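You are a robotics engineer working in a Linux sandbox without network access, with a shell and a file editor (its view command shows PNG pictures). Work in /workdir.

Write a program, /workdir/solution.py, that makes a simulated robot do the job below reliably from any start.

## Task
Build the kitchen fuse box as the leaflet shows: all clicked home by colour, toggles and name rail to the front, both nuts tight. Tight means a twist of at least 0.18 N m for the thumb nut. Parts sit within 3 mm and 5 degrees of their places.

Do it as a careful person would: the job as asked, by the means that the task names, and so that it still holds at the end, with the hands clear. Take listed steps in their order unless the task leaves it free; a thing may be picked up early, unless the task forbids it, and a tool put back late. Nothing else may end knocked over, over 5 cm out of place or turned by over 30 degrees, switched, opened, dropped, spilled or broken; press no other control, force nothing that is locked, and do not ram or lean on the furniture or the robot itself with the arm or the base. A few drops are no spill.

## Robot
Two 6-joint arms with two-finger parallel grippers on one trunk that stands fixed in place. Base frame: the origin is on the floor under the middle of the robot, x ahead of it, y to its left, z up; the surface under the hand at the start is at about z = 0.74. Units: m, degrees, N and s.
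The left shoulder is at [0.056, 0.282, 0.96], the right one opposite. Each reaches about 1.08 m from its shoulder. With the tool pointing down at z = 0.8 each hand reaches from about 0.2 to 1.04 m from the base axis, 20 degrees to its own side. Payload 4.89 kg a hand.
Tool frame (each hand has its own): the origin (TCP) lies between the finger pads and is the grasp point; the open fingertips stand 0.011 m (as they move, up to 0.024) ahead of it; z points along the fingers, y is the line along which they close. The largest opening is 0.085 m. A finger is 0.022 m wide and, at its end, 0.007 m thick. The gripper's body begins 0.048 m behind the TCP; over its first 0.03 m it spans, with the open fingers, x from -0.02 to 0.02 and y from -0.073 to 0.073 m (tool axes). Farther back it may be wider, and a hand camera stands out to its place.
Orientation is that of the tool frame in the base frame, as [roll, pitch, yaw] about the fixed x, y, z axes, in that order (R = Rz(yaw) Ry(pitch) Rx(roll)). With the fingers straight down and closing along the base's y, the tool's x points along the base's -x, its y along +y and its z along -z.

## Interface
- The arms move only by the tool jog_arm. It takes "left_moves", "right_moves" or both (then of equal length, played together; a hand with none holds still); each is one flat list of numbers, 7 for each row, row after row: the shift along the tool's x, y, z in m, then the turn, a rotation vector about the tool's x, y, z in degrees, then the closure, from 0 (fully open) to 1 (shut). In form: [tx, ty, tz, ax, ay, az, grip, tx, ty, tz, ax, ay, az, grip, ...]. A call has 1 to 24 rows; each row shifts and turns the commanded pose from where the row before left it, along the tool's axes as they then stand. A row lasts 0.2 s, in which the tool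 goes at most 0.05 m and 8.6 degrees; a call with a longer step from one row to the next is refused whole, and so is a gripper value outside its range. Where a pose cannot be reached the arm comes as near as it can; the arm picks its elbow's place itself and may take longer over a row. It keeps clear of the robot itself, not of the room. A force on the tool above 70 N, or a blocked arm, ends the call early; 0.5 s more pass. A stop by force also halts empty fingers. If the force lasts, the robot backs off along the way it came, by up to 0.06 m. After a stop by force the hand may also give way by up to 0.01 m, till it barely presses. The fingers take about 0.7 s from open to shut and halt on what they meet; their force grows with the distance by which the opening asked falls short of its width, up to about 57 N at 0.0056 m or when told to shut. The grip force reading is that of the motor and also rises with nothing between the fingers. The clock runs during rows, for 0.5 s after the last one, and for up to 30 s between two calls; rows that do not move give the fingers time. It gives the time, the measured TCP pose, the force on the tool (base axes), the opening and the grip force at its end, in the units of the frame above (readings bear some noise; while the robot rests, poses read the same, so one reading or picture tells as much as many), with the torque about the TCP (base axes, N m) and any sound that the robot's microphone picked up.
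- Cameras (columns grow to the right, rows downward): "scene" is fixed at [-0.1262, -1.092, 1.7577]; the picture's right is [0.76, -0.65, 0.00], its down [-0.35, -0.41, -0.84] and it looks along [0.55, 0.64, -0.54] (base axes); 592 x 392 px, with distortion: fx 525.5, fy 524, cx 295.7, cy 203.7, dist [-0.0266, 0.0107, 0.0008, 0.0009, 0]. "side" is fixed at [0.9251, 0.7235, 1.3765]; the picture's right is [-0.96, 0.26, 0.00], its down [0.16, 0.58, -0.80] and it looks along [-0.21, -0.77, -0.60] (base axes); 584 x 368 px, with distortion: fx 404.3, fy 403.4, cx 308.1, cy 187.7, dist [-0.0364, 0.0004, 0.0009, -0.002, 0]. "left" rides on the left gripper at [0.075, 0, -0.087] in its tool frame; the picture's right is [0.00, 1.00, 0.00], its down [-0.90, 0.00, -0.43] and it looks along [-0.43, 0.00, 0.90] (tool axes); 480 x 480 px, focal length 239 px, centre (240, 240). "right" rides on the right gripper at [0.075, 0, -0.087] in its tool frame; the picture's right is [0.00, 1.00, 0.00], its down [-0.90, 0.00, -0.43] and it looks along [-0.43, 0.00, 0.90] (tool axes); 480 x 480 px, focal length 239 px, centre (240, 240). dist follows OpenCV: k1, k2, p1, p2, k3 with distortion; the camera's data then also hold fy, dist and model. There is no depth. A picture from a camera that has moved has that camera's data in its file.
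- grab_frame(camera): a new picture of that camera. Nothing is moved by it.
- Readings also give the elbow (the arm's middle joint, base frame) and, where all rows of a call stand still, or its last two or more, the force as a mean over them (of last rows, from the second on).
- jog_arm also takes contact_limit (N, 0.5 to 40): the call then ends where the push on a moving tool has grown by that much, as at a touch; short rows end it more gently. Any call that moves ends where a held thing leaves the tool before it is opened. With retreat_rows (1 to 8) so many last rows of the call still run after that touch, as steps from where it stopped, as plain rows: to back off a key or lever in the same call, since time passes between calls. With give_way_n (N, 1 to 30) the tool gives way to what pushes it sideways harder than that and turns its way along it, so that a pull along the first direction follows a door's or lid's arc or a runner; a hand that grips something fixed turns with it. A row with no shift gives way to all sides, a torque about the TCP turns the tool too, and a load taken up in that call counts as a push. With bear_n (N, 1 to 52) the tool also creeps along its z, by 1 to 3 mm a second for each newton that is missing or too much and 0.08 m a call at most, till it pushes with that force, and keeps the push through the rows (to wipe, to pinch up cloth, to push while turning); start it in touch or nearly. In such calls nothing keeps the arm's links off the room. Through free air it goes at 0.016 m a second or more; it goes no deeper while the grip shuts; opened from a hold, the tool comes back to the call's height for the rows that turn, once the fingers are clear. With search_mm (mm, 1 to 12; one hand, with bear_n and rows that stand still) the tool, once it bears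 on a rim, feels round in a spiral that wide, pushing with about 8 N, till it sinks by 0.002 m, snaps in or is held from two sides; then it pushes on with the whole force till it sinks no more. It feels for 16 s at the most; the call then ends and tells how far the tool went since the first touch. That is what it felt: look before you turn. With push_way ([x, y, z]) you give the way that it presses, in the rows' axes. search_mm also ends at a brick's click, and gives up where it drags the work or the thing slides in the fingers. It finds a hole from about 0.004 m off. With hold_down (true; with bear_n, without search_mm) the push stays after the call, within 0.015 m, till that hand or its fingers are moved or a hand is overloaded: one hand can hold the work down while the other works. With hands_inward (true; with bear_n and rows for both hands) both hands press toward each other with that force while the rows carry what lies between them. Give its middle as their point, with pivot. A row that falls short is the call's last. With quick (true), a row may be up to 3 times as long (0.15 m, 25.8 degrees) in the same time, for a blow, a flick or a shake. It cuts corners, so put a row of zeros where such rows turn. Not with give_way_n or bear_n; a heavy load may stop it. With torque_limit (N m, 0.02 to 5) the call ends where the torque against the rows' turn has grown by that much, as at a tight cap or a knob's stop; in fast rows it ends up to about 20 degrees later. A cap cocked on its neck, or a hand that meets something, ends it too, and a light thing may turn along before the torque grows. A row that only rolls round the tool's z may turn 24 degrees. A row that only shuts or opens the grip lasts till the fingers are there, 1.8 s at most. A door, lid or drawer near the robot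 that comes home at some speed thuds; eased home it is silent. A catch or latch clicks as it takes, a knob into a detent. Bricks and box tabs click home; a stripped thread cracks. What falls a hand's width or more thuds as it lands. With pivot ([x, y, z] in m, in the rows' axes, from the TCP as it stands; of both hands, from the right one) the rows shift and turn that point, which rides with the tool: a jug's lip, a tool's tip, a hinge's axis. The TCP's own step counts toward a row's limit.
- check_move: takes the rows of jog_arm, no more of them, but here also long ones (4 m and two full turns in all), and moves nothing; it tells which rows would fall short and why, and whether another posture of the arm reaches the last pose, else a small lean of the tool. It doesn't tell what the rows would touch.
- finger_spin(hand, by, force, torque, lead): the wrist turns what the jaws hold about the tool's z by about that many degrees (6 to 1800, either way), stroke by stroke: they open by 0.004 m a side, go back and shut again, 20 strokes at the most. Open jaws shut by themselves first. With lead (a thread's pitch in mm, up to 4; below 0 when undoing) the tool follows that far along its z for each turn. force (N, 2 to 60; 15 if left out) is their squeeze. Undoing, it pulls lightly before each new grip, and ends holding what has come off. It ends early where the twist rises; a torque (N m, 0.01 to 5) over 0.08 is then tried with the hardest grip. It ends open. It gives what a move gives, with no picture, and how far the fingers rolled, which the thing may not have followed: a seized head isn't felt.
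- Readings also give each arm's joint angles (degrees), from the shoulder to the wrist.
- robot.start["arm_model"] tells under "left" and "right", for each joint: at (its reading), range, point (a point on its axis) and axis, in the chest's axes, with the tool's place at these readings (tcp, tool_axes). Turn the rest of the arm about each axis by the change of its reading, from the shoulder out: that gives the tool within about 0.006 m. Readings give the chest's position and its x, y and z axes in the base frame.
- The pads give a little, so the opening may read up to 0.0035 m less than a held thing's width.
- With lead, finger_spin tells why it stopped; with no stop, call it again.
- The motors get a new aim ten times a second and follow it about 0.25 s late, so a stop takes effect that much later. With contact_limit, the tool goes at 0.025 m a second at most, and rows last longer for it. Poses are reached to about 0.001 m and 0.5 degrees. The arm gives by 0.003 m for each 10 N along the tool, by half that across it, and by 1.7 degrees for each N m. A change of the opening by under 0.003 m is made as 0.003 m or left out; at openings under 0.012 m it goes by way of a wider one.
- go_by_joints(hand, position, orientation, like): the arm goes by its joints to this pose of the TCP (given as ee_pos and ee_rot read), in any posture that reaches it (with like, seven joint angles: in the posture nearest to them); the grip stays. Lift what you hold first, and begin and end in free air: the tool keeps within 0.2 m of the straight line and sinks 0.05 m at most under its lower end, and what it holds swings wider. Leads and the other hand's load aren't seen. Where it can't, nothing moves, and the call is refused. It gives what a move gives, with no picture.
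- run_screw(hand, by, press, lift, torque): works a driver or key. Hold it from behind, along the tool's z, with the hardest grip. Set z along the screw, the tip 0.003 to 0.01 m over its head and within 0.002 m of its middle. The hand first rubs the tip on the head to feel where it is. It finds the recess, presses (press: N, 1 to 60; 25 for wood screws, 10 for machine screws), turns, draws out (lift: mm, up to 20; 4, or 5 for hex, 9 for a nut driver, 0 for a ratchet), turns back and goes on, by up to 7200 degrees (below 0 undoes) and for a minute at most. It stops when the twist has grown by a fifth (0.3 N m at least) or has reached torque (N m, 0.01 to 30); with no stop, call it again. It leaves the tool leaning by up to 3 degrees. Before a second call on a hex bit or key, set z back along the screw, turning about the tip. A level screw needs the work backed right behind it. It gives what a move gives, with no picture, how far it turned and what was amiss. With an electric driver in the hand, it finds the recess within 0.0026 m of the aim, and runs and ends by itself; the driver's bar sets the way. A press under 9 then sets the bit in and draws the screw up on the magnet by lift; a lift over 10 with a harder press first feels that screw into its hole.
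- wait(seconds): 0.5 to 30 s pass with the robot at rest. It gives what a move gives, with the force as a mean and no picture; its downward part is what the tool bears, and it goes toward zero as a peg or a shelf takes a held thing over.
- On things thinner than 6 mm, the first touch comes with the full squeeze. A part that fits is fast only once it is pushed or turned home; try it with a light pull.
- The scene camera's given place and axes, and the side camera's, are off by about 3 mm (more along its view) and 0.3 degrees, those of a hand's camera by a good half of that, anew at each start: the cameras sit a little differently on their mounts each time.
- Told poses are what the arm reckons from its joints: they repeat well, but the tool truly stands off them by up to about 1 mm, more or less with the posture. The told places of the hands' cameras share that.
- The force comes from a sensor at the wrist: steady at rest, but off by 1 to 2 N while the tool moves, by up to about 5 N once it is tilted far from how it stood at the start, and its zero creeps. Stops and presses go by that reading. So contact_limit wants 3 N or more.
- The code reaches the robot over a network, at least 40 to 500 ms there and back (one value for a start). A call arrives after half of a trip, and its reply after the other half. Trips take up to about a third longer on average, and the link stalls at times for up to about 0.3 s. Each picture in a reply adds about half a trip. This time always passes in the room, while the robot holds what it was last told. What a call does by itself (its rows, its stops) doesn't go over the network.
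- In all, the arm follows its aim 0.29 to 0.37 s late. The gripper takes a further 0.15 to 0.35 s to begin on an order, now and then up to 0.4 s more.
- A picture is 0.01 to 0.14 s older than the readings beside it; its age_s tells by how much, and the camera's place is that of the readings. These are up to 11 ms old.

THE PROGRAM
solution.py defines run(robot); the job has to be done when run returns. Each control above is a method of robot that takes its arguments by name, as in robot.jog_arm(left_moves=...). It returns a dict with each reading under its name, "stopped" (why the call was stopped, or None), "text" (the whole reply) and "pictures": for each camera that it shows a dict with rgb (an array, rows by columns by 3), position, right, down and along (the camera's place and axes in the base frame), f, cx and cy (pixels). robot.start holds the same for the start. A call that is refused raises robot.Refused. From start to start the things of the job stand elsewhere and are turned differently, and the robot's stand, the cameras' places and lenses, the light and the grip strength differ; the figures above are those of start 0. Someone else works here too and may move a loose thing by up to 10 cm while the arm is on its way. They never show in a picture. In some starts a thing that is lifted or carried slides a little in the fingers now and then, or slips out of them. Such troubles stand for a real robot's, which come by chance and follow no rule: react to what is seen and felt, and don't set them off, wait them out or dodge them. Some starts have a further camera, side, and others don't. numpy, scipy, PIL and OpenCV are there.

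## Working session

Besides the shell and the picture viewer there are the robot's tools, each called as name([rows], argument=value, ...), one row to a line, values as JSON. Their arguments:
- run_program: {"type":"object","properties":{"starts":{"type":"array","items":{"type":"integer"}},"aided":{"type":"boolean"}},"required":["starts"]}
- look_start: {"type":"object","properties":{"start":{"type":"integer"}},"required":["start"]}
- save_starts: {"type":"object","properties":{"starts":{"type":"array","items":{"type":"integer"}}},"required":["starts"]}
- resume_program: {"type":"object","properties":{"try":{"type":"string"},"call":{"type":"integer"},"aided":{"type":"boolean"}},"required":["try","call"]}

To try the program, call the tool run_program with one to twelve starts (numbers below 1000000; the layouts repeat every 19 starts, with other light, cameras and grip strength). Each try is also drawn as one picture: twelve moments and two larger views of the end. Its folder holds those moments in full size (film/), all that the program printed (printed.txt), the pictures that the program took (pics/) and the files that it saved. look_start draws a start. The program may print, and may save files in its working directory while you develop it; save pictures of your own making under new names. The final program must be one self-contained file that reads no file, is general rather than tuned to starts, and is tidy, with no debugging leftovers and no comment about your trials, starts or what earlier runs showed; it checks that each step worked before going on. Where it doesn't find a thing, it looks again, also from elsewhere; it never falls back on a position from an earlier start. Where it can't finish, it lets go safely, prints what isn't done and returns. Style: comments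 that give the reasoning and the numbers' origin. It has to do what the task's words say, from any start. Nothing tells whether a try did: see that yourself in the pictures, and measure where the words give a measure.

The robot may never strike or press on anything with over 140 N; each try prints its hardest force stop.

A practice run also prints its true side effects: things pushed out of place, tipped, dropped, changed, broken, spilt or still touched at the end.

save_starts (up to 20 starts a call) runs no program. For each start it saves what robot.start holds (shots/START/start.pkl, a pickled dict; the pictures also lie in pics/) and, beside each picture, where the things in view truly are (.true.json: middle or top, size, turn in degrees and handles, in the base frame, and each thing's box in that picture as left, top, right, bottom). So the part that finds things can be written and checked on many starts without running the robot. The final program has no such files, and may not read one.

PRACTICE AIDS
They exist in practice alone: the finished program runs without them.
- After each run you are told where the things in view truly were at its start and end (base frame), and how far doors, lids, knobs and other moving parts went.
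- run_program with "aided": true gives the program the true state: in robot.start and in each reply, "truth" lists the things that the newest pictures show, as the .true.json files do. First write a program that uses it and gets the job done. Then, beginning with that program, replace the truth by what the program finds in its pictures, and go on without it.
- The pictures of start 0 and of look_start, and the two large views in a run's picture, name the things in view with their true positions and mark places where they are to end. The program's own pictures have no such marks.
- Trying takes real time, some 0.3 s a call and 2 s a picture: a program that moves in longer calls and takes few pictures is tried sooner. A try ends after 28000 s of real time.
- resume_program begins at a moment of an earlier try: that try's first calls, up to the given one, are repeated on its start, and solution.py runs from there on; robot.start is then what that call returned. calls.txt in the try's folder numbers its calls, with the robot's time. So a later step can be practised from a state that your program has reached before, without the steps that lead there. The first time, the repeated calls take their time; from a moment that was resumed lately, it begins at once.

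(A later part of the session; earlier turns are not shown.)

```bash
cd /workdir; cat src/f_plan.py src/g_world.py
```

```text
# ---------------------------------------------------------------------------------------------------- planning
# A part is moved by a grasp that suits both where it lies and where it is to go. Costs are in rough points: a
# grasp from straight above on a broad face costs about 10, a lean of 45 degrees 18 more, a change of hands 30.

STANDOFF = 60  # the hand comes in along its fingers from this far; from there the part is in the picture's middle
RETREAT = 30  # and goes back at least this far when it has let go
HOVER = 22  # a part is lifted and set down straight over this height


class Grasps:
    """The ways to pinch a kind of part: tool poses in the part's frame, with width, cost and number of the zone."""

    def __init__(self, kind):
        self.kind, self.by_tilt, tools, facts = kind, {}, [], []
        for zone, (axis, low, high) in enumerate(kind.zones):
            size, middle, y = np.subtract(high, low), np.add(low, high) / 2, np.eye(3)[axis]
            width, counts = size[axis], np.where(y, 1, np.ceil(size / 1.5))
            cells = np.array(list(itertools.product(*[((np.arange(n) + 0.5) / n - 0.5) * s for n, s in zip(counts, size)])))
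            for angle in range(0, 360, 10):
                z = turn(angle * y) @ np.roll(y, 1)
                x, reach = np.cross(y, z), np.abs(z) @ size / 2
                depths = np.arange(3, min(2 * reach, 33) + 0.1, 1.5)
                sides, tips = (a.reshape(-1, 1) for a in np.meshgrid((0, -4, 4, -8, 8, -14, 14, -21, 21), depths - reach))
                covered = (np.abs(cells @ x - sides) < 11) & (cells @ z < tips) & (cells @ z > tips - 37.5)
                area = covered.mean(1) * size.prod() / width
                # Weight and push turn a part in the fingers the more, the farther from the pads' patch they act.
                lever = middle + covered @ cells / np.maximum(covered.sum(1, keepdims=True), 1) - kind.centre
                cost = 2500 / np.maximum(area, 1) + 0.7 * np.abs(lever @ x) + 0.15 * np.abs(lever @ z) + 0.2 * np.abs(sides[:, 0])
                ends = middle + sides * x + tips * z
                corners = np.array([a * x + b * y for a in (-11, 0, 11) for b in (-width / 2 - 3, width / 2 + 3)])
                free = kind.bulk.distance((ends[:, None] + corners).reshape(-1, 3)).reshape(len(ends), -1).min(1) > 1.4
                for i in np.flatnonzero(free & (area >= 60)):
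                    tools += [pose(ends[i] - reach_of_tips(width) * z, np.stack([s * x, s * y, z], 1)) for s in (1, -1)]
                    facts += [(width, cost[i], zone)] * 2
        self.tools, (self.widths, self.costs, self.zones) = np.array(tools), np.array(facts).T
        if kind.round:
            copies = [pose(rotation=turn(yaw * Z)) for yaw in range(0, 180, 30)]
            self.tools = np.concatenate([copy @ self.tools for copy in copies])
            self.widths, self.costs, self.zones = (np.tile(a, len(copies)) for a in (self.widths, self.costs, self.zones))

    def skewed(self, frame, yaw, tilt):
        """The grasps, turned about the fingertips: round the vertical, and so that one finger stands higher."""
        tools, reach = frame @ self.tools, reach_of_tips(self.widths)[:, None]
        tips = tools[:, :3, 3] + reach * tools[:, :3, 2]
        tools[:, :3, :3] = turn(yaw * Z) @ tools[:, :3, :3] @ turn(tilt * X)
        tools[:, :3, 3] = tips - reach * tools[:, :3, 2]
        return inverse(frame) @ tools

    def costs_at(self, frame):
        """What each grasp's lean costs when the part lies in a pose; inf where the hand would meet the ground."""
        up = tuple(frame[2, :3].round(3))
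        if up not in self.by_tilt:
            upward, lowest = np.array([*up, 0]) @ self.tools, np.empty(len(self.tools))
            for width in np.unique(self.widths):
                points, same = hand_points(round(width)), self.widths == width
                lowest[same] = (upward[same, :3] @ points[ConvexHull(points).vertices].T).min(1) + upward[same, 3]
            leans = np.degrees(np.arccos(np.clip(-upward[:, 2], -1, 1)))
            free = (lowest > (self.kind.bulk.corners @ up).min() + 1.3) & (leans < 82)
            self.by_tilt[up] = np.where(free, 0.3 * leans + 0.02 * np.maximum(leans - 30, 0) ** 2, np.inf)
        return self.by_tilt[up]

    def righting_costs(self, frames, uprights):
        """For each of some poses, about what it costs to bring the part from there into any upright one, in the open."""
        costs = self.costs + self.costs_at(frames[0]) + self.costs_at(uprights[0])
        usable = np.argsort(costs)[:400]
        tools = [np.array(poses)[:, None] @ self.tools[usable] for poses in (frames, uprights)]
        reached = [reachable(side, tools[0], 1.5) & reachable(side, tools[1], 1.5).any(0) for side in ("left", "right")]
        return np.where(np.any(reached, 0), costs[usable], np.inf).min(1)


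grasps_of = functools.lru_cache(maxsize=None)(Grasps)


def lean_of(tools):
    return np.degrees(np.arccos(np.clip(-tools[..., 2, 2], -1, 1)))


def backed(tool, by):
    return shifted(tool, -by * tool[:3, 2])


def hand_room(side, kind, frame, grasp, width, obstacles, offsets, margins, retreat):
    """The least room round the hand as it takes or leaves a part, and the opening to do that with.

    Shut, the hand moves by the offsets. Open by one of the margins, it moves back along its fingers by the retreat.
    """
    tool, room = frame @ grasp, 6.0
    for stop in [tool] + [shifted(tool, offset) for offset in offsets] + [backed(tool, retreat / 2), backed(tool, retreat)]:
        joints = joints_for(side, stop)
        room = min(room, room_at(obstacles, *posture(side, joints), hand_points(round(width)), 6)) if in_range(joints, 0.8) else 0
        if room < 1.3:
            return 0, None
    best = (0, None)
    for margin in margins:
        opening = min(OPEN, round(width + margin))
        points = hand_points(opening)
        # The part's own edges are tested against the hand too: a corner could hide between the hand's points.
        own = min(kind.bulk.distance(apply(grasp, points)).min(), hand_shape(opening).distance(apply(inverse(grasp), kind.bulk.edge_points)).min())
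        open_room = min(room, 2 * own, *(obstacles.clearance(apply(backed(tool, by), points), enough=6) for by in range(0, retreat + 1, 10)))
        if open_room > best[0] + 0.5:
            best = (open_room, opening)
        if open_room >= room:
            break
    return best if best[0] >= 1.3 else (0, None)


@functools.lru_cache(maxsize=None)
def hand_shape(opening):
    return Shape(hand_solids(opening) + CAMERA_BODY, spacing=50)


@dataclasses.dataclass
class Move:
    arm: Arm
    part: "Part"
    approach: np.ndarray  # the tool's pose in the part's frame before the fingers shut
    grasp: np.ndarray  # and after
    width: float
    target: np.ndarray  # the part's pose at the end
    opening: float  # of the fingers before they take the part
    release: float  # and after they have let go
    seats: bool  # whether the target is the part's place in the box
    cost: float


# Where no hand can come square to a part, it comes askew, and the shutting fingers turn the part.
SKEWS = sorted(itertools.product((0, -10, 10, -20, 20, -32, 32, -45, 45), (0, -10, 10, -20, 20)),
               key=lambda skew: abs(skew[0]) + 1.5 * abs(skew[1]))[1:]


def best_move(arms, busy, part, targets, obstacles, box, unrest, skew):
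    """The cheapest move of a part to one of the targets, each a pose and its cost; None if there is none.

    box: its pose, if the targets are the part's place in it. unrest: how much chance is mixed into the costs, so
    that a failed try is not simply repeated.
    """
    kind, grasps, seats, entry = part.kind, grasps_of(part.kind), box is not None, [HOVER * Z]
    if seats:
        entry = np.vstack([np.linspace(*kind.entry[:2], 6), kind.entry[2:]]) @ box[:3, :3].T

    def postures(side, tools):
        return joints_for(side, tools), reachable(side, tools)

    chance = np.random.default_rng(unrest)
    costs = grasps.costs + grasps.costs_at(part.frame) + unrest * chance.random(len(grasps.costs))
    # Askew, the pads meet a part at places that lie apart; more than 26 mm would take those off the pads.
    approaches = grasps.skewed(part.frame, *skew)
    costs[grasps.widths * np.sin(np.radians(np.hypot(skew[0], 3 * skew[1]).clip(0, 90))) > 26] = np.inf
    if seats:
        # The push that clicks a part home should come along the fingers; a nut needs the tool on its axis. A bar
        # has to be felt into its sharp-edged holder, which is worth setting it upright first.
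        leans, most = lean_of(grasps.tools), 11 if kind in (NEUTRAL_BAR, EARTH_BAR) and part.frame[2, 2] < 0.9 else 31
        fitting = (leans < 1) & (np.abs(grasps.tools[:, :2, 3]).max(1) < 0.1) if kind.round else leans < most
        costs = np.where(fitting & (grasps.zones == 0), costs + 2 * leans, np.inf)
    options = []
    for a, arm in enumerate(arms):
        usable = np.flatnonzero(costs < np.inf)
        first, reached = postures(arm.side, part.frame @ approaches[usable])
        usable, first = usable[reached], first[reached]
        for t, (target, extra) in enumerate(targets):
            at_target = grasps.costs_at(target) + extra + unrest * chance.random()
            both_ends = at_target[usable] < np.inf
            chosen, start = usable[both_ends], first[both_ends]
            last, reached = postures(arm.side, target @ grasps.tools[chosen])
            total = (costs[chosen] + at_target[chosen] + (0 if arm is busy else 30)
                     + 0.03 * effort(arm, start) + 0.04 * np.abs(last - start).max(1))
            options.append(np.c_[total, np.full(len(chosen), a), np.full(len(chosen), t), chosen][reached])
    options = np.vstack(options or [np.empty((0, 4))])
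    best, best_cost, taking, tests = None, np.inf, {}, 0
    for cost, a, t, i in options[np.argsort(options[:, 0])]:
        if cost >= best_cost or tests > (2500 if best is None else 150):
            break
        arm, target, approach, grasp, width = arms[int(a)], targets[int(t)][0], approaches[int(i)], grasps.tools[int(i)], grasps.widths[int(i)]
        if (a, i) not in taking:
            taking[a, i] = hand_room(arm.side, kind, part.frame, approach, width, obstacles, (HOVER / 2 * Z, HOVER * Z),
                                     (16, 9, 26, 38) if any(skew) else (16, 9), STANDOFF)
            tests += 1
        if taking[a, i][0]:
            leaving = hand_room(arm.side, kind, target, grasp, width, obstacles, entry, (10, 5), RETREAT)
            tests += 1
            cost += 30 / taking[a, i][0] + 30 / max(leaving[0], 1e-9) - 10
            if leaving[0] and cost < best_cost:
                best, best_cost = Move(arm, part, approach, grasp, width, target, taking[a, i][1], leaving[1], seats, cost), cost
                best.facts = str(skew) + ' cost %.0f tests %d/%d room %.1f %.1f zone %d' % (cost, tests, len(options), taking[a, i][0], leaving[0], grasps.zones[int(i)])  #D
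    return best


# ---------------------------------------------------------------------------------------------------- what lies where

# Till the box is found, the hands stay above everything; while a part is missing, above the tallest part.
TALLEST = 85
EVERYTHING = Shape([box((250, 1500), (-900, 900), (0, MAT + 210), "table")], spacing=500)
ANY_PART = Shape([box((-410, 410), (-390, 215), (TABLE, TALLEST), "table")], spacing=500)
BEHIND = Shape(LEAFLET, spacing=200)


class Part:
    def __init__(self, kind, frame, score):
        self.kind, self.frame, self.score = kind, frame, score
        self.pictures = []  # for a part that leans: those from which its pose was worked out


def separation(a, b):
    return b.kind.bulk.distance(apply(inverse(b.frame) @ a.frame, a.kind.bulk.edge_points)).min()


def clash(a, b):
    """Whether two parts would take up the same room."""
    def reaches_into(one, other):
        core = 0.6 * one.kind.bulk.edge_points + 0.4 * one.kind.centre
        return other.kind.bulk.distance(apply(inverse(other.frame) @ one.frame, core)).min() < -1

    near = np.linalg.norm(apply(a.frame, a.kind.shape.middle) - apply(b.frame, b.kind.shape.middle)) < a.kind.shape.radius + b.kind.shape.radius
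    return near and (reaches_into(a, b) or reaches_into(b, a))


def same_pose(kind, a, b):
    """Whether two poses of a part are within 10 mm and 20 degrees of each other, its twins considered."""
    return any(np.less(apart(a @ pose(kind.centre), b @ twin @ pose(kind.centre)), (10, 20)).all() for twin in kind.twins)


def level(frame):
    """The level pose on the mat that has the same place and heading."""
    return pose((*frame[:2, 3], MAT), turn(np.degrees(np.arctan2(frame[1, 0], frame[0, 0])) * Z))


class World:
    """What the pictures have told so far: the workplace, the box as far as it is built, and the loose parts."""

    def __init__(self):
        self.site = None  # the pose of the furniture, which is that of the box when first seen
        self.box = Part(BASE, None, 0)
        self.parts = []
        self.needed = collections.Counter(kind for kind, _ in STEPS)
        self.leads = []  # the places that call for a closer look
        self.inspected = []  # and those that have had one in the present search
        self.glimpses = []  # what has looked somewhat like a missing part
        self.refuted = []  # the parts that a later picture did not show where they had been seen

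    def at_hand(self, kind):
        return [part for part in self.parts if part.kind is kind]

    def missing(self):
        return self.needed - collections.Counter(part.kind for part in self.parts)

    def note_lead(self, part):
        place = apply(part.frame, part.kind.centre)[:2]
        if all(np.linalg.norm(place - lead) > 60 for lead in self.leads):
            self.leads.append(place)

    def lose(self, part):
        self.parts.remove(part)
        self.note_lead(part)

    def build_in(self, part, place):
        """From now on the part belongs to the box, and helps to tell where that is."""
        solids = self.box.kind.solids + [(apply(place, corners), colour) for corners, colour in part.kind.solids]
        self.box.kind = Kind("box", solids, None, BASE.centre, [])
        self.parts.remove(part)
        self.needed[part.kind] -= 1

    def scene(self, *without):
        return [(WORKPLACE, self.site)] + [(p.kind.shape, p.frame) for p in [self.box] + self.parts if p not in without]

    def obstacles(self, without=None, unknown=False):
        if self.site is None:
            return Obstacles([(EVERYTHING, np.eye(4))])
        fixed = [WORKPLACE, BEHIND] + [ANY_PART] * unknown
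        return Obstacles([(shape, self.site) for shape in fixed] + [(p.kind.bulk, p.frame) for p in [self.box] + self.parts if p is not without])

    def free_places(self, part, rotation):
        """The poses on the bare table in front of the board in which a part, turned that way, is well clear of all else."""
        kind = part.kind
        corners = (kind.bulk.corners - kind.centre) @ rotation.T @ self.site[:3, :3]
        y, z = min(-225, -155 - corners[:, 1].max()), TABLE - corners[:, 2].min()
        for x in (0, -150, 150, -270, 270):
            there = Part(kind, pose(apply(self.site, (x, y, z)) - rotation @ kind.centre, rotation), 0)
            near = [other for other in self.parts if other is not part and apart(there.frame, other.frame)[0] < 380]
            if y + corners[:, 1].min() > -375 and all(min(separation(there, other), separation(other, there)) > 45 for other in near):
                yield there.frame

    def find_box(self, picture):
        """Searches the whole picture for the box."""
        overhead, kind = Overhead(picture, (250, -550), (1250, 550), []), self.box.kind
        score, share, frame = best_of(fit_lying([picture], kind, frame, [(WORKPLACE, frame if self.site is None else self.site)])
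                                      for _, frame in overhead.matches(kind, 0, 3))
        log('find_box %.2f %.2f' % (score, share), frame[:3, 3])  #D
        if score > SEEN and share > 0.6:
            self.box.frame, self.box.score = level(frame), score

    def follow_box(self, picture):
        """Corrects the box's pose by a picture that shows a part of it. It is loose and may have been nudged."""
        kind, scene, start = self.box.kind, self.scene(self.box), level(self.box.frame)
        seen = fitted([picture], kind, start, scene, (2.5, 2.5, 0.7, 0.15, 0.15, 1), 5)
        if seen.score < 0.5:
            wider = fit([picture], kind.shape, start, scene, (8, 8, 0.5, 0.1, 0.1, 4), 16)
            other = fitted([picture], kind, wider, scene, (3, 3, 0.7, 0.15, 0.15, 2), 5)
            seen = other if other.score > seen.score + 0.12 else seen
        log('   box %.2f %.2f' % seen[:2], (inverse(self.site) @ seen.frame)[:3, 3], turn_of(inverse(self.site) @ seen.frame))  #D
        if seen.score < 0.25:
            self.box.score = 0
            raise Changed("the box is not where it was")
        self.box.frame = seen.frame

    def was_refuted(self, part):
        return any(other.kind is part.kind and same_pose(part.kind, part.frame, other.frame) for other in self.refuted)

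    def review(self, picture, chosen=None):
        """Corrects the pose of the chosen part, and checks that the others in the picture are where they were.

        A part that was found again where it had been missed is not doubted a second time.
        """
        for part in sorted(self.parts, key=lambda part: part is chosen):
            kind, scene = part.kind, self.scene(part)
            score, share = agreement(picture, kind, part.frame, scene)
            if part is not chosen and (share < 0.7 or score > 0.35 or self.was_refuted(part)):
                continue
            if not part.pictures:
                seen = fit_lying([picture], kind, part.frame, scene, 7)
            else:
                frame = fit_leaning([picture] + part.pictures, kind, part.frame, scene).frame if part is chosen else part.frame
                seen = nudged(picture, kind, frame, scene)
            log('   review', part.kind.name, '%.2f %.2f' % (seen.score, share), (seen.frame - part.frame)[:3, 3], turn_of(seen.frame @ inverse(part.frame)))  #D
            # A fit that lands far off may have met the wrong edges; only the chosen part gets a second look anyway.
            if seen.score < 0.36 or (part is not chosen and not same_pose(kind, part.frame, seen.frame)):
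                self.refuted.append(part)
                self.lose(part)
            else:
                part.frame, part.score = seen.frame, max(seen.score, SEEN if part is chosen else part.score)

    def guesses(self, overhead, kind, stances, floors, count):
        """That many different poses of a kind of part whose templates match, the best first."""
        matches = [match for floor in floors for stance in stances for match in overhead.matches(kind, stance, self.needed[kind] + 2, floor)]
        scene, frames = self.scene(), []
        for match, frame in sorted(matches, key=lambda match: -match[0])[:12 * count]:
            if match > 0.45 and len(frames) < count:
                frame = rested(overhead.picture, kind, frame, scene)
                # The leaflet's pictures, from y = 235 on, are not parts.
                _, y, z = apply(inverse(self.site) @ frame, kind.centre)
                if y < 235 and z > TABLE - 10 and not any(same_pose(kind, frame, other) for other in frames):
                    if not any(clash(Part(kind, frame, 0), other) for other in self.parts):
                        frames.append(frame)
        return frames

    def accept(self, pictures, found, known=()):
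        """Takes the best explanations first; each new one has to hold with the others in the scene."""
        for part in sorted([*known, *found], key=lambda part: -part.score - 0.05 * (part in known)):
            # Several pictures give a wrong pose of a boxy part up to 0.5.
            enough = SURE if self.was_refuted(part) and part not in known else SEEN + 0.1 * (len(pictures) > 1)
            if part.score >= enough and self.missing()[part.kind] and not any(clash(part, other) for other in self.parts):
                score, share, _ = judged(pictures, part.kind, part.frame, self.scene())
                if part in known or (score > 0.42 - 0.12 * (len(pictures) > 1) and share > 0.42):
                    self.parts.append(part)
                    if part not in known: log('   found', part.kind.name, '%.2f' % part.score, apply(inverse(self.site) @ part.frame, part.kind.shape.middle), 'up', part.frame[2, :3])  #D
        if not self.missing():
            self.leads = []

    def search(self, picture, contested=(), usual=False):
        """Looks for missing parts that lie flat, and for a better pose for those contested parts that are in doubt.

        usual: only as they are laid out for work, which is upright or, for some, on the side.
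        """
        doubtful = [part for part in contested if part in self.parts and part.score < SURE and not part.pictures]
        self.parts = [part for part in self.parts if part not in doubtful]
        scene, corners, found = self.scene(), apply(self.site, [(-450, -430, 0), (450, 300, 0)]), []
        overhead = Overhead(picture, corners.min(0), corners.max(0), [] if usual else scene)
        for kind in self.missing():
            stances = range({SWITCH: 3, NEUTRAL_BAR: 2, EARTH_BAR: 2}.get(kind, 1) if usual else len(kind.rests))
            for frame in self.guesses(overhead, kind, stances, [0], 5):
                score, share, frame = fit_lying([picture], kind, frame, scene)
                # One picture cannot tell a part on top of another from that other one.
                grounded = apply(frame, kind.bulk.corners)[:, 2].min() < MAT + (15 if kind is BUSBAR else 3)
                found.append(Part(kind, frame, score * min(1, 0.3 + share) * (share > 0.5 and grounded)))
        self.accept([picture], found, doubtful)
        for part in found:
            if part in self.parts and not steady(part.kind, part.frame, self.scene(part)):
                self.lose(part)
        self.glimpses += [part for part in found if part.score > 0.2 and part not in self.parts]

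    def likely_places(self, kind, glimpses):
        """Where something like a kind of part has been glimpsed that is nothing else, the most alike first."""
        places = []
        for part in sorted(glimpses, key=lambda part: -part.score):
            place = apply(part.frame, kind.centre)[:2]
            new = all(np.linalg.norm(place - other) > 55 for other in places + self.inspected + self.leads)
            if part.kind is kind and new and not any(clash(part, other) for other in self.parts):
                places.append(place)
        return places

    def search_closely(self, pictures, place):
        """Looks for the missing parts round a place, however they may have fallen, in pictures from several sides.

        The many ways of leaning are tried only where no flat pose explains the pictures well.
        """
        overhead, found = Overhead(pictures[0], place - 170, place + 170, self.scene()), []
        for leaning in (False, True):
            self.parts = [part for part in self.parts if part not in found or part.score > SURE]
            scene = self.scene()
            for kind in self.missing():
                stances = range(len(kind.rests), len(kind.stances)) if leaning else range(len(kind.rests))
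                for frame in self.guesses(overhead, kind, stances, (-5, 25, 75)[:3 - leaning], 16 if leaning else 10):
                    score, share, frame = fit_leaning(pictures, kind, frame, scene)
                    supported = apart(frame, rested(pictures[0], kind, frame, scene))[0] < 7
                    found.append(Part(kind, frame, score * supported))
                    if not (lies_flat(kind, frame) and steady(kind, frame, scene)):
                        found[-1].pictures = pictures
            self.accept(pictures, [part for part in found if part not in self.parts])
        self.inspected.append(place)
        for kind in self.missing():  # what looks promising gets a look of its own
            for lead in self.likely_places(kind, [part for part in found if part.score > 0.33])[:1]:
                self.leads.append(lead)
```

```bash
cd /workdir; sed -n 1,250p src/h_job.py
```

```text
# ---------------------------------------------------------------------------------------------------- the job

PARK = np.array((430, -620, 1090))  # for the right hand: beside the table, out of the other arm's way
# Where to look for parts, in the box's frame: the first three views cover the board, the rest also the table.
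LOOKOUTS = [(250, 15), (0, 50), (-250, 25), (-270, -90), (0, -130), (250, -130), (200, 130), (-130, 150), (200, -270), (-200, -270)]
SIGHTS = [-Z] + [unit((x, y, -2.4)) for x, y in ((1, 0.9), (1, -0.9), (-1, 0))]  # the ways to look at a fallen part
TIGHT = 0.27  # N m: half as much again as the task asks for
PATIENCE = 3200  # s: over three times what the job takes


class Job:
    def __init__(self, robot):
        self.robot, self.world = robot, World()
        self.arms = [Arm(robot, side) for side in ("left", "right")]
        self.arm = self.arms[0]  # the one at work; the other is parked
        self.done = 0  # how many of the steps
        self.touched = None  # the part that the present try has come close to

    # ------------------------------------------------------------ getting about and looking

    def travel(self, goal, opening=None):
        self.arm.travel(goal, self.world.obstacles(self.arm.load), self.world.site, opening)

    def fly(self, goal):
        """Takes the empty hand to a pose, all the way above any part that may lie unseen."""
        arm = self.arm
        above = raised(arm.side, arm.tool, arm.points(), MAT + TALLEST + 18)
        if above is not None and apart(above, arm.tool)[0] > 3:
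            arm.line(above, step=30)
        arm.travel(goal, self.world.obstacles(unknown=True), self.world.site, OPEN)

    def park(self):
        self.fly(pose(PARK * mirror(self.arm.side), DOWN))

    def use(self, arm):
        if arm is not self.arm:
            self.park()
            self.arm = arm

    def picture(self, shot=None):
        """A picture of the working hand's camera. Its first clear one with open fingers tells where that sits."""
        arm = self.arm
        shot = shot or self.robot.grab_frame(camera=arm.side)["pictures"][arm.side]
        if arm.mount is CAMERA and arm.opening > OPEN - 1:
            arm.mount = find_mount(shot)
        picture = Picture(shot, arm.mount, arm.opening)
        arm.locate(picture.tool)
        note(self, picture)  #D
        return picture

    def look_at(self, target, distance, way=-Z):
        """A picture of a point from about that far and along about that way; None if no hand can get there."""
        obstacles = self.world.obstacles(unknown=True)
        views = [(*view_of(arm, obstacles, np.array(target, float), distance, way), arm) for arm in self.arms]
        _, tool, arm = min(views, key=lambda view: view[0] + (0 if view[2] is self.arm else 90))
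        if tool is None:
            return None
        self.use(arm)
        self.fly(tool)
        return self.picture()

    def find_box(self):
        world = self.world
        targets = [(740, 0), (880, 0), (560, 0), (700, 220), (700, -220)]
        for x, y in targets if world.site is None else [world.box.frame[:2, 3]] + targets:
            picture = self.look_at((x, y, MAT), 480 if world.site is None else 380)
            if picture is not None:
                world.find_box(picture)
            if world.box.score:
                if world.site is None:
                    world.site = world.box.frame
                return
        raise GiveUp("the box cannot be found")

    def inspect(self, place):
        """Looks at a place from several sides, for parts that have fallen or been knocked over there."""
        pictures = [picture for picture in (self.look_at((*place, MAT + 20), 270, way) for way in SIGHTS) if picture is not None]
        log('  inspect', apply(inverse(self.world.site), (*place, MAT))[:2], len(pictures))  #D
        if pictures:
            self.world.review(pictures[0])
            self.world.search_closely(pictures, np.array(place))

    def follow_leads(self):
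        for _ in range(4):
            if self.world.leads:
                self.inspect(self.world.leads.pop(0))

    def find_parts(self, kind):
        """Looks from one place after another for all that is missing, and most closely for the kind needed next."""
        world = self.world
        lookouts = apply(world.site, [(x, y, 0) for x, y in LOOKOUTS])
        if not self.done and not world.parts:
            for target in lookouts[:3]:
                picture = self.look_at(target, 320)
                if picture is not None:
                    world.search(picture, world.parts, usual=True)
        for target in [*lookouts[3:], *lookouts[:3]]:
            self.follow_leads()
            picture = self.look_at(target, 270) if world.missing() else None
            if picture is not None:
                world.review(picture)
                world.search(picture, world.parts)
        for lost in world.missing():
            everywhere = list(lookouts[:, :2]) * (lost is kind and not world.at_hand(kind))
            for place in world.likely_places(lost, world.glimpses)[:2] + everywhere:
                if world.missing()[lost]:
                    self.inspect(place)
                    self.follow_leads()
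        world.leads, world.inspected, world.glimpses = [], [], []

    # ------------------------------------------------------------ moving a part

    def plan(self, kind, place, unrest):
        """The next move for a step: straight to the place if a grasp allows it, else to a better start."""
        world = self.world

        def cheapest(parts, targets, box=None, skew=(0, 0)):
            moves = [best_move(self.arms, self.arm, part, targets(part), world.obstacles(part), box, unrest, skew) for part in parts]
            return min((move for move in moves if move), key=lambda move: move.cost, default=None)

        def home(part):
            return [(world.box.frame @ place @ twin, 0) for twin in kind.twins if twin[2, 2] > 0]

        def set_down(part, count=None):
            """Poses on the bare table, each with the cost of the moves that it leaves to be made."""
            rests, targets = part.kind.rests[part.kind is BUSBAR:][:count], []  # the busbar stands upright only in its rest
            middles = [pose(apply(world.site, (0, -225, TABLE)), turn(yaw * Z)) @ rests[0] for yaw in range(0, 360, 30)]
            for rest in rests:
                frames = [frame for yaw in range(0, 360, 30) for frame in world.free_places(part, turn(yaw * Z) @ rest[:3, :3])]
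                if frames:
                    places = np.array([apply(frame, part.kind.centre) for frame in frames])
                    # The part that is needed stays far from the table's edges; others make room for it.
                    costs = 0.04 * np.linalg.norm(places - part.frame[:3, 3], axis=1)
                    costs += np.abs(apply(inverse(world.site), places)[:, 0]) * (0.04 if part.kind is kind else -0.08)
                    if rest is not rests[0] and part.kind is kind:
                        costs += np.minimum(grasps_of(kind).righting_costs(frames, middles), 260 - 60 * rest[2, 2])
                    targets += zip(frames, costs)
            return targets

        def choices():
            wanted = world.at_hand(kind)
            yield cheapest(wanted, home, world.box.frame)
            yield cheapest(wanted, lambda part: set_down(part, 1))
            yield cheapest(wanted, set_down)
            for skew in SKEWS:
                yield cheapest(wanted, set_down, skew=skew)
            # Last of all, a neighbour is taken away that hems the part in or, if it is not to be seen, may lie on it.
            gaps = {other: separation(wanted[0], other) if wanted else 100 * (not other.pictures) for other in world.parts if other not in wanted}
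            for other in sorted(gaps, key=gaps.get):
                if gaps[other] < 100 and other.kind is not NUT:
                    yield cheapest([other], set_down)

        # A part that has fallen on to the box is in the way of the others.
        strays = [part for part in world.parts if part.kind is not kind and separation(part, world.box) < 3]
        move = cheapest(strays, set_down) or next((move for move in choices() if move), None)
        if move is None:
            raise GiveUp(("no hand can get at the %s" if world.at_hand(kind) else "the %s cannot be found") % kind.name)
        log(' plan', move.part.kind.name, move.arm.side, 'seat' if move.seats else 'put', move.facts, 'lean %.0f %.0f' % (lean_of(move.part.frame @ move.grasp), lean_of(move.target @ move.grasp)), 'w', move.width, move.opening, move.release, 'tip', apply(move.grasp, reach_of_tips(move.width) * Z))  #D
        return move

    def feel_way(self, goal, what):
        """Goes straight to a pose, slowly and ready to stop at a touch. One stop may be the sensor's noise."""
        for _ in range(2):
            if not self.arm.line(goal, contact_limit=6) or apart(self.arm.tool, goal)[0] < 3:
                return
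            log('   touch', apart(self.arm.tool, goal)[0], self.arm.force)  #D
        raise Trouble("something is in the way " + what)

    def pick(self, move):
        self.use(move.arm)
        arm, world, part, planned = self.arm, self.world, move.part, move.part.frame
        self.travel(backed(planned @ move.approach, STANDOFF), move.opening)
        picture = self.picture()
        world.review(picture, part)
        if world.leads or part.score < SURE:
            world.search(picture, [part])
        distance, angle = apart(planned, part.frame)
        if world.leads or part not in world.parts or distance > 6 or angle > 7:
            raise Changed("things round the %s are not as they were seen" % part.kind.name)
        goal, self.touched = part.frame @ move.approach, part
        if distance > 1.5 or angle > 2:
            arm.line(backed(goal, STANDOFF - 15))
        self.feel_way(goal, "of the fingers")
        arm.set_opening(0)
        log('   shut', arm.opening, arm.force)  #D
        if not move.width - 3.8 < arm.opening < move.width + 2.5:
            raise Trouble("the fingers have missed the %s" % part.kind.name)
        # Shutting has centred the part between the pads and set it square to them.
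        hold = inverse(arm.tool) @ part.frame
        hold = turned(hold, np.degrees(np.cross(hold[:3, :3] @ move.grasp[:3, 1], Y)), 15 * Z)
        arm.load, arm.width, part.pictures = part, move.width, []
        arm.hold = shifted(hold, -apply(hold, move.grasp[:3, 3])[1] * Y)

    def lift(self):
        """Returns whether the load has come free. The first stop may be its weight."""
        arm = self.arm
        lifted = shifted(arm.tool, HOVER * Z)
        if arm.line(lifted, contact_limit=9) and arm.line(lifted, contact_limit=9):
            self.let_go(min(OPEN, arm.width + 6))
            return False
        return True

    def check_hold(self, picture):
        """Corrects the load's pose in the fingers. Returns whether it has slid."""
        arm, part = self.arm, self.arm.load
        score, _, frame = fit_held(picture, part.kind, part.frame, self.world.scene(part))
        distance, angle = apart(part.frame, frame)
        if score < 0.2:
            raise Trouble("the %s does not sit in the fingers as it did" % part.kind.name)
        arm.hold, part.frame = inverse(arm.tool) @ frame, frame
        return distance > 2.5 or angle > 4

    def let_go(self, opening):
        self.arm.load = None
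        self.arm.set_opening(opening)
        self.arm.line(backed(self.arm.tool, RETREAT), step=16)

    def lower(self, goal):
        """Lowers the load toward a pose till it stands. A touch that comes early, as after a slide, has to come twice."""
        arm = self.arm
        for _ in range(4):
            height = arm.tool[2, 3]
            if not arm.line(shifted(goal, -7 * Z), contact_limit=4) or not goal[2, 3] + 3 < arm.tool[2, 3] < height - 1.5:
                return

    def put(self, target, opening):
        """Sets the load down on the table."""
        arm, part = self.arm, self.arm.load
        self.travel(shifted(target, HOVER * Z) @ inverse(arm.hold))
        self.lower(target @ inverse(arm.hold))
        log('   put', (part.frame - target)[:3, 3], arm.force)  #D
        self.let_go(opening)
        part.frame = pose((*part.frame[:2, 3], target[2, 3]), target[:3, :3])

    def press(self, forces, unloaded):
        """Pushes straight down, harder step by step till a click is heard, and takes the push off again.

        The arm gives by 0.53 mm a newton along the tool; across it, 0.2 mm a newton keep side forces small.
        """
        arm, start, ordered = self.arm, self.arm.tool, np.zeros(3)
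        for force in forces:
            if arm.clicked():
                break
            lack, along = force * Z - (arm.force - unloaded), arm.tool[:3, 2]
            step = -0.2 * lack - 0.33 * along * (along @ lack)
            if arm.shift(step):
                raise Trouble("the push was stopped")
            ordered += step
```

```bash
cd /workdir; sed -n 250,470p src/h_job.py; cat dev/p6.py dev/e8.py dev/wrap.py
```

```text
            ordered += step
            log('   press', force, arm.force - unloaded, (arm.tool - start)[:3, 3], arm.heard)  #D
        arm.shift((arm.tool - start)[:3, 3] - ordered, step=9)

    def seat(self, move, place):
        """Brings the load into its place, with a look at both of them before each stretch of the way."""
        arm, world, part, kind = self.arm, self.world, move.part, move.part.kind
        spot = min((place @ twin for twin in kind.twins), key=lambda spot: apart(world.box.frame @ spot, move.target)[1])

        def tool_at(offset):
            return world.box.frame @ shifted(spot, offset) @ inverse(arm.hold)

        def gap():
            return (inverse(world.box.frame) @ part.frame)[2, 3] - spot[2, 3]

        def aim(offset):
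            picture = self.picture()
            world.follow_box(picture)
            if self.check_hold(picture):
                joints = joints_for(arm.side, tool_at(0))
                if not in_range(joints, 0.5) or room_at(world.obstacles(part), *posture(arm.side, joints), hand_points(round(arm.opening))) < 0.5:
                    raise Changed("the %s has slid too far in the fingers" % kind.name)
            for _ in range(2):
                if np.linalg.norm((tool_at(offset) - arm.tool)[:3, 3] * (1, 1, 0.2)) > 0.45:
                    self.feel_way(tool_at(offset), "of the " + kind.name)

        def draw_back():
            if arm.line(tool_at(hover), contact_limit=12):
                arm.load = None
                raise Trouble("the %s is jammed" % kind.name)

        hover = kind.entry[-1]
        self.travel(tool_at(kind.entry[0]))
        aim(kind.entry[0])
        for offset in kind.entry[1:]:
            self.feel_way(tool_at(offset), "of the " + kind.name)
        for nudge in ((0, 0, 0), (0, 0, 0), (1, 1, 0), (-1, -1, 0)):
            aim(hover + nudge)
            arm.rest()
            unloaded, arm.heard = arm.force, ""
            arm.line(tool_at(np.add(nudge, -4 * Z)), contact_limit=4)
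            log('   contact', (inverse(world.box.frame) @ part.frame - spot)[:3, 3], arm.force - unloaded)  #D
            if gap() > kind.caught:
                why = arm.rest(bear_n=9, search_mm=3, push_way=(-arm.tool[2, :3]).tolist())
                log('   searched', (inverse(world.box.frame) @ part.frame - spot)[:3, 3], why)  #D
            if gap() < kind.caught or arm.clicked():
                break
            draw_back()
        else:
            raise Trouble("the %s does not go into its place" % kind.name)
        # Cover and nuts have no catch; for the others, the task gives 5 to 45 N.
        self.press({COVER: (6, 12), NUT: (8,)}.get(kind, (14, 26, 37, 47, 56, 58)), unloaded)
        log('   gap', gap())  #D
        if kind is NUT and gap() < 2.5:
            # Its faces look alike, but wrong way up it slips over the thread, which would else stop it 6 mm up.
            draw_back()
            arm.hold, move.target, self.touched = arm.hold @ NUT.twins[1], move.target @ NUT.twins[1], None
            raise Changed("the nut has to be turned over")
        if kind is NUT:
            self.screw_down(place)
        elif not (gap() < 2.5 if kind is COVER else arm.clicked()):
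            draw_back()  # the push may have shifted it in the fingers, so it needs a fresh grasp
            raise Trouble("the %s does not go home" % kind.name)
        self.let_go(move.release)
        self.picture()  #D
        world.build_in(part, self.check_cover(part, place) if kind is COVER else place)

    def check_cover(self, part, place):
        """The cover's true pose on the box, as its holes leave it some play."""
        world = self.world
        score, _, part.frame = fitted([self.picture()], COVER, part.frame, world.scene(part), (2, 2, 2, 1, 1, 1), 5)
        found = inverse(world.box.frame) @ part.frame
        log('   cover %.2f' % score, (found - place)[:3, 3], turn_of(found))  #D
        distance, angle = apart(found, place)
        if score < 0.3 or distance > 4.5 or angle > 3:
            raise Trouble("the cover does not sit right")
        return shifted(place, (found - place)[:3, 3] * (1, 1, 0))

    def stroke(self):
        """Takes a new grip on the nut with the wrist wound back, and turns it as far as the wrist goes.

        The fingers rise by the thread's advance in between, so that they stay at one height. Returns the angle.
        """
        arm = self.arm
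        sense = -1 if arm.side == "left" else 1  # how the last joint counts a turn about the tool's z

        def wrist():
            return sense * joints_for(arm.side, arm.tool)[5]

        back, loose = -166 - wrist(), 1 - 35 / OPEN
        count = int(abs(back) / 23.9) + 1
        arm.closure = 1
        arm.send([[0, 0, 0, 0, 0, 0, loose], [0, 0, -0.92, 0, 0, 0, loose], *[[0, 0, 0, 0, 0, back / count, loose]] * count,
                  [0, 0, 0, 0, 0, 0, loose], [0, 0, 0, 0, 0, 0, 1], [0, 0, 0.92, 0, 0, 0, 1]])
        log('   regrip', arm.opening, arm.force, arm.torque, wrist())  #D
        if not 23 < arm.opening < 30:
            raise Trouble("the nut is not on its stud")
        before = wrist()
        arm.send([[0, 0, 0, 0, 0, 23.7, 1]] * 14, torque_limit=0.09)
        log('   stroke', wrist() - before, arm.force, arm.torque, arm.heard)  #D
        return wrist() - before

    def screw_down(self, place):
        """Runs the nut down its stud and tightens it.

        The thread of 1 mm pitch takes six turns. Long strokes make the most of them; the robot's own finger_spin,
        which is slower but feels the twist, makes the rest. The fingertips stay 7.5 mm over the cover, which is
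        above the breakers' noses and leaves them half of the nut's height at the end.
        """
        arm, world = self.arm, self.world
        axis, arm.load = apply(arm.load.frame, NUT.centre), None
        station = (*axis[:2], (world.box.frame @ place)[2, 3] + 7.5 + reach_of_tips(27))
        turned_by = 0
        for _ in range(3):
            arm.set_opening(35)
            arm.line(pose(station, turned(arm.tool, np.degrees(np.cross(arm.tool[:3, 2], -Z)), axis)[:3, :3]))
            angle = 332
            while turned_by < 1900 and angle > 300:
                angle = self.stroke()
                turned_by += angle
            reply = self.robot.finger_spin(hand=arm.side, by=540, force=30, torque=TIGHT, lead=1)
            arm.read(reply)
            arm.closure = 1 - arm.opening / OPEN
            if "torque asked for" in reply["text"]:
                return
            turned_by += 540
        raise Trouble("the nut does not get tight")

    # ------------------------------------------------------------ the steps

    def set_aside(self, rotation):
        """Puts the load down on the bare table, turned as it was meant to be."""
        arm, part = self.arm, self.arm.load
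        targets = self.world.free_places(part, rotation)
        target = next((target for target in targets if reachable(arm.side, target @ inverse(arm.hold), 0.5)), None)
        if target is None:
            raise GiveUp("there is no place to put the %s down" % part.kind.name)
        self.put(target, arm.width + 8)

    def recover(self, move):
        """Leaves the hand empty and clear of things after a try that has failed. What it has touched is looked for anew."""
        arm, world = self.arm, self.world
        for _ in range(3):
            try:
                if arm.load is not None:
                    self.set_aside(move.target[:3, :3])
                elif arm.opening > 3 and self.touched is not None:
                    self.let_go(min(OPEN, arm.opening + 8 * (arm.closure == 1)))
                break
            except Trouble as trouble:
                log('TROUBLE again', trouble)  #D
        if arm.load is not None:
            raise GiveUp("the %s cannot be put down" % arm.load.kind.name)
        if self.touched in world.parts:
            world.lose(self.touched)

    def fit_in(self, kind, place):
        """One of the leaflet's steps. The unrest grows with each plan that has failed."""
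        world, unrest = self.world, 0
        for attempt in range(20):
            move = self.touched = None
            try:
                if self.arm.time > PATIENCE:
                    raise GiveUp("too much has gone wrong")
                if not world.box.score:
                    self.find_box()
                if world.leads or not world.at_hand(kind):
                    self.find_parts(kind)
                move = self.plan(kind, place, unrest)
                self.pick(move)
                if not self.lift():
                    # Fast in its place already, it has clicked home unheard in an earlier try.
                    if move.seats and kind is not NUT and np.less(apart(move.part.frame, move.target), (3, 4)).all():
                        return world.build_in(move.part, place)
                    raise Trouble("the %s cannot be lifted" % move.part.kind.name)
                if move.seats:
                    return self.seat(move, place)
                self.put(move.target, move.release)
                unrest += 6 * (attempt > 1)
            except GiveUp:
                raise
            except Exception as trouble:  # a refused call or a fit that breaks down is met like any other trouble
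                print("Trying again:", trouble)
                if not isinstance(trouble, Trouble): log('ERROR', __import__('traceback').format_exc())  #D
                log('TROUBLE', trouble)  #D
                unrest += 0 if isinstance(trouble, Changed) else 6
                self.recover(move)
        raise GiveUp("the %s could not be fitted" % kind.name)

    def build(self):
        for self.arm in self.arms:
            self.picture(self.robot.start["pictures"][self.arm.side])
            if self.arm is self.arms[0]:
                self.park()
        for kind, place in STEPS:
            log('STEP', kind.name)  #D
            self.fit_in(kind, pose(place))
            self.done += 1

    def withdraw(self):
        """Gets the hand clear; what it still holds is first lowered till it stands on something."""
        arm = self.arm
        if arm.load is not None:
            with contextlib.suppress(Trouble):
                self.lower(shifted(arm.tool, (MAT + TABLE - apply(arm.load.frame, arm.load.kind.bulk.corners)[:, 2].min()) * Z))
            self.let_go(min(OPEN, arm.width + 8))
        self.park()


def run(robot):
    job = Job(robot)
    try:
        job.build()
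        print("The fuse box is built.")
    except Exception as reason:
        log('GIVEUP', __import__('traceback').format_exc())  #D
        print("Not done: %s. Still to fit: %s." % (reason, ", ".join(kind.name for kind, _ in STEPS[job.done:])))
        job.withdraw()
from p1 import *
for L in (0,2,4,9,18):
    m,job=setup(L,0); w=job.world; job.park(); job.arm=job.arms[1]; t0=time.time()
    for k,pl in STEPS[:11]: w.build_in(w.at_hand(k)[0],pose(pl))
    w.parts=w.parts[:1]; p=w.parts[0]; p.frame=p.frame@NUT.twins[1]; o=''
    for n in range(6):
        mv=job.plan(NUT,pose(STEPS[11][1]),0); o+=f" {mv.arm.side[0]}{lean_of(p.frame@mv.grasp):.0f}/{lean_of(mv.target@mv.grasp):.0f} {mv.facts} {(inverse(w.site)@mv.target)[:3,2:].T.round(1).tolist()} tip{apply(mv.grasp, reach_of_tips(mv.width) * Z)}\n"; p.frame=mv.target; job.arm=mv.arm
        if mv.seats: break
    print(L,time.time()-t0,'\n'+o)

# ---- experiment: chosen steps with drops put in, nuts turned over
_RCD = [[646,-197],[685,-136],[605,-250],[705,-250],[661,-361],[844,134],[521,-296],[780,-95],[596,-113],[747,-269],[602,-145],[506,-33],[755,-150],[755,-200],[879,-266],[736,-318],[513,19],[664,-177],[818,-250]]
# per layout: (step index, [(carry number in that step, share of the way)], 'F' = turn the nut over first)
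_PLAN = {0: [(10,[]),(11,[],'F'),(12,[(0,.6)])], 2: [(10,[]),(12,[],'F'),(11,[(0,.97)])], 4: [(10,[]),(11,[(0,.25)],'F'),(12,[(0,.4)])],
         18: [(0,[]),(1,[]),(2,[(0,.2)])], 9: [(0,[]),(1,[(2,.95)]),(2,[(1,.9)])], 7: [(0,[(0,.2)]),(1,[(0,.25)]),(2,[(0,.2)])],
         3: [(2,[(0,.97)]),(3,[(0,.1)]),(4,[(0,1)]),(5,[(0,.25)]),(6,[(0,.15)]),(7,[(0,.25)]),(8,[(0,.3)])],
         12: [(2,[]),(3,[(0,.2)]),(4,[(0,.15)]),(5,[(0,.3)]),(6,[(0,.2)]),(7,[(0,.9)]),(8,[]),(9,[(0,.85)])],
         13: [(2,[(0,.25)]),(3,[(0,.3)]),(4,[(0,.25)]),(5,[(0,.1)]),(6,[(0,.35)]),(7,[]),(8,[]),(9,[(0,.25)])],
         1: [(9,[(0,.2)]),(10,[(0,.25)]),(11,[(0,.5),(1,.5)]),(12,[(0,.3),(1,.8)])],
         16: [(9,[(0,.4)]),(10,[(0,.6)]),(11,[(0,.9),(1,.3)]),(12,[(0,.7)])],
         14: [(9,[(0,.12)]),(10,[(0,.45)]),(11,[(0,.99)]),(12,[(0,.2),(1,.6)])]}
_D = dict(drops=[], n=0, only=None, screw=0)
_follow, _travel, _seat, _at_hand, _screw = Arm.follow, Arm.travel, Job.seat, World.at_hand, Job.screw_down
def _travel2(self, *a, **k):
    _D['share'] = None
    if self.load is not None:
        _D['share'] = dict(_D['drops']).get(_D['n']); _D['n'] += 1
    try: return _travel(self, *a, **k)
    finally: _D['share'] = None
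def _follow2(self, path, **o):
    if _D.get('share') is None: return _follow(self, path, **o)
    n = max(2, int(len(path) * _D['share'])); _D['share'] = None
    steps = [inverse(a) @ b for a, b in zip([self.tool] + path, path)][:n + 3]
    rows = [[*s[:3, 3], *turn_of(s), 1 if i < n - 2 else max(0, 1 - (self.width + 12) / OPEN)] for i, s in enumerate(steps)]
    log('DROP', self.load.kind.name, apply(inverse(_D['job'].world.site) @ path[min(n, len(path) - 1)] @ self.hold, self.load.kind.centre))
    self.send(rows + [[0, 0, 0, 0, 0, 0, rows[-1][6]]] * 2 + [[0, 0, 0, 0, 0, 0, 1]])
def _seat2(self, move, place):
    if move.part.kind is BUSBAR and 8 not in _S['built'] and _D['n'] > 0:
        self.set_aside(self.world.site[:3, :3] @ BUSBAR.rests[1][:3, :3]); return
    return _seat(self, move, place)
def _at_hand2(self, kind):
    parts = _at_hand(self, kind)
    return [p for p in parts if p is not _D['only']] if kind is NUT and len(parts) > 1 else parts
def _screw2(self, place):
    if _D['screw']: return _screw(self, place)
    self.arm.load = None
Arm.follow, Arm.travel, Job.seat, World.at_hand, Job.screw_down = _follow2, _travel2, _seat2, _at_hand2, _screw2
_note = note
def note(job, picture):
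    _note(job, picture)
    t = [(np.round(apply(inverse(job.world.site), np.array(t['centre']) * 1000)).tolist(), t['tilt']) for t in _S['truth'] or [] if t['name'] == 'thumb nut' and t['tilt'] > 5] if job.world.site is not None else []
    if t: log('    nuts', t)
def _build(self):
    _D['job'] = self
    c = [np.array(t['centre'][:2]) * 1000 for t in self.robot.start['truth'] if t['name'] == 'earth leakage switch']
    L = int(np.linalg.norm(np.array(_RCD) - c[0], axis=1).argmin()) if c else 0
    log('LAYOUT', L)
    for self.arm in self.arms:
        self.picture(self.robot.start["pictures"][self.arm.side])
        if self.arm is self.arms[0]: self.park()
    for i, drops, *flip in _PLAN.get(L, _PLAN[0]):
        kind, place = STEPS[i]; log('STEP', kind.name); _D.update(drops=drops, n=0, only=None, screw=bool(flip)); _S['built'] = _S.get('built', [])
        if flip:
            a, b = _at_hand(self.world, NUT); a.frame = a.frame @ NUT.twins[1]; _D['only'] = b
        self.fit_in(kind, pose(place)); self.done += 1; _S['built'] = _S['built'] + [i] * (i != 9 or 8 in _S['built'])
Job.build = _build
_LIMIT = 640


# ---- dev logging
import time as _time, traceback as _tb
np.set_printoptions(precision=2, suppress=True, linewidth=200)
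_LIMIT = 1050
_S = dict(t=0, calls=0, truth=None, pics=2, out=None)
def log(*a):
    if a[0] == 'TROUBLE': _S['tr'] = _S.get('tr', 0) + 1
    if _S['out'] is None: _S['out'] = open('log.txt', 'w')
    print('%6.1f c%d' % (_S['t'], _S['calls']), *[round(float(x), 2) if isinstance(x, (float, np.floating)) else x for x in a], file=_S['out'], flush=True)
_NAMES = {'cover': 'fuse box cover', 'yellow breaker': 'hob breaker', 'blue breaker': 'appliance breaker', 'grey breaker': 'socket breaker', 'red breaker': 'light breaker', 'busbar': 'comb busbar'}
def note(job, picture):
    import pickle
    arm = job.arm; w = job.world
    st = dict(side=arm.side, mount=arm.mount, opening=arm.opening, site=w.site, box=w.box.frame, done=job.done, built=_S.get('built'), leaning=[bool(p.pictures) for p in w.parts], load=arm.load and arm.load.kind.name, hold=arm.hold,
              parts=[(p.kind.name, p.frame) for p in w.parts], truth=_S['truth'], t=_S['t'], pic=_S['pics'], tool=picture.tool)
    with open('notes.pkl', 'ab') as f: pickle.dump(st, f)
    msg = ''
    if arm.load is not None and _S['truth']:
        k = arm.load.kind; mid = apply(arm.load.frame, k.shape.middle)
        c = [t for t in _S['truth'] if t['name'] == _NAMES.get(k.name, k.name)]
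        if c:
            t = min(c, key=lambda t: np.linalg.norm(np.array(t['centre']) * 1000 - mid))
            msg = ('true-est', arm.tool[:3, :3].T @ (np.array(t['centre']) * 1000 - mid), 'tilt', t['tilt'])
    log('  pic', _S['pics'], arm.side, *msg)
class _Limit(BaseException): pass
class _Spy:
    def __init__(s, r): s.r = r; s.start = r.start; s.Refused = r.Refused
    def __getattr__(s, n):
        def f(**k):
            if _S['t'] > _LIMIT or _S.get('tr', 0) > 14: raise _Limit('dev limit')
            r = getattr(s.r, n)(**k); _S['calls'] += 1
            if 't' in r: _S['t'] = r['t']
            if n == 'finger_spin': log('  SPIN', k, r['text'][-420:].replace(chr(10), ' | '))
            if n == 'grab_frame': _S['truth'] = r.get('truth'); _S['pics'] += 1
            if r.get('stopped') and 'changed by as much' not in r['stopped']: log('  STOP', r['stopped'])
            if 'heard' in r.get('text', '') and 'snap' not in r['text']: log('  HEARD', [l for l in r['text'].splitlines() if 'heard' in l])
            return r
        return f
_run = run
def run(robot):
    try: _run(_Spy(robot))
    except _Limit: log('LIMIT'); print('dev limit')
    log('END cpu', _time.process_time())
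```

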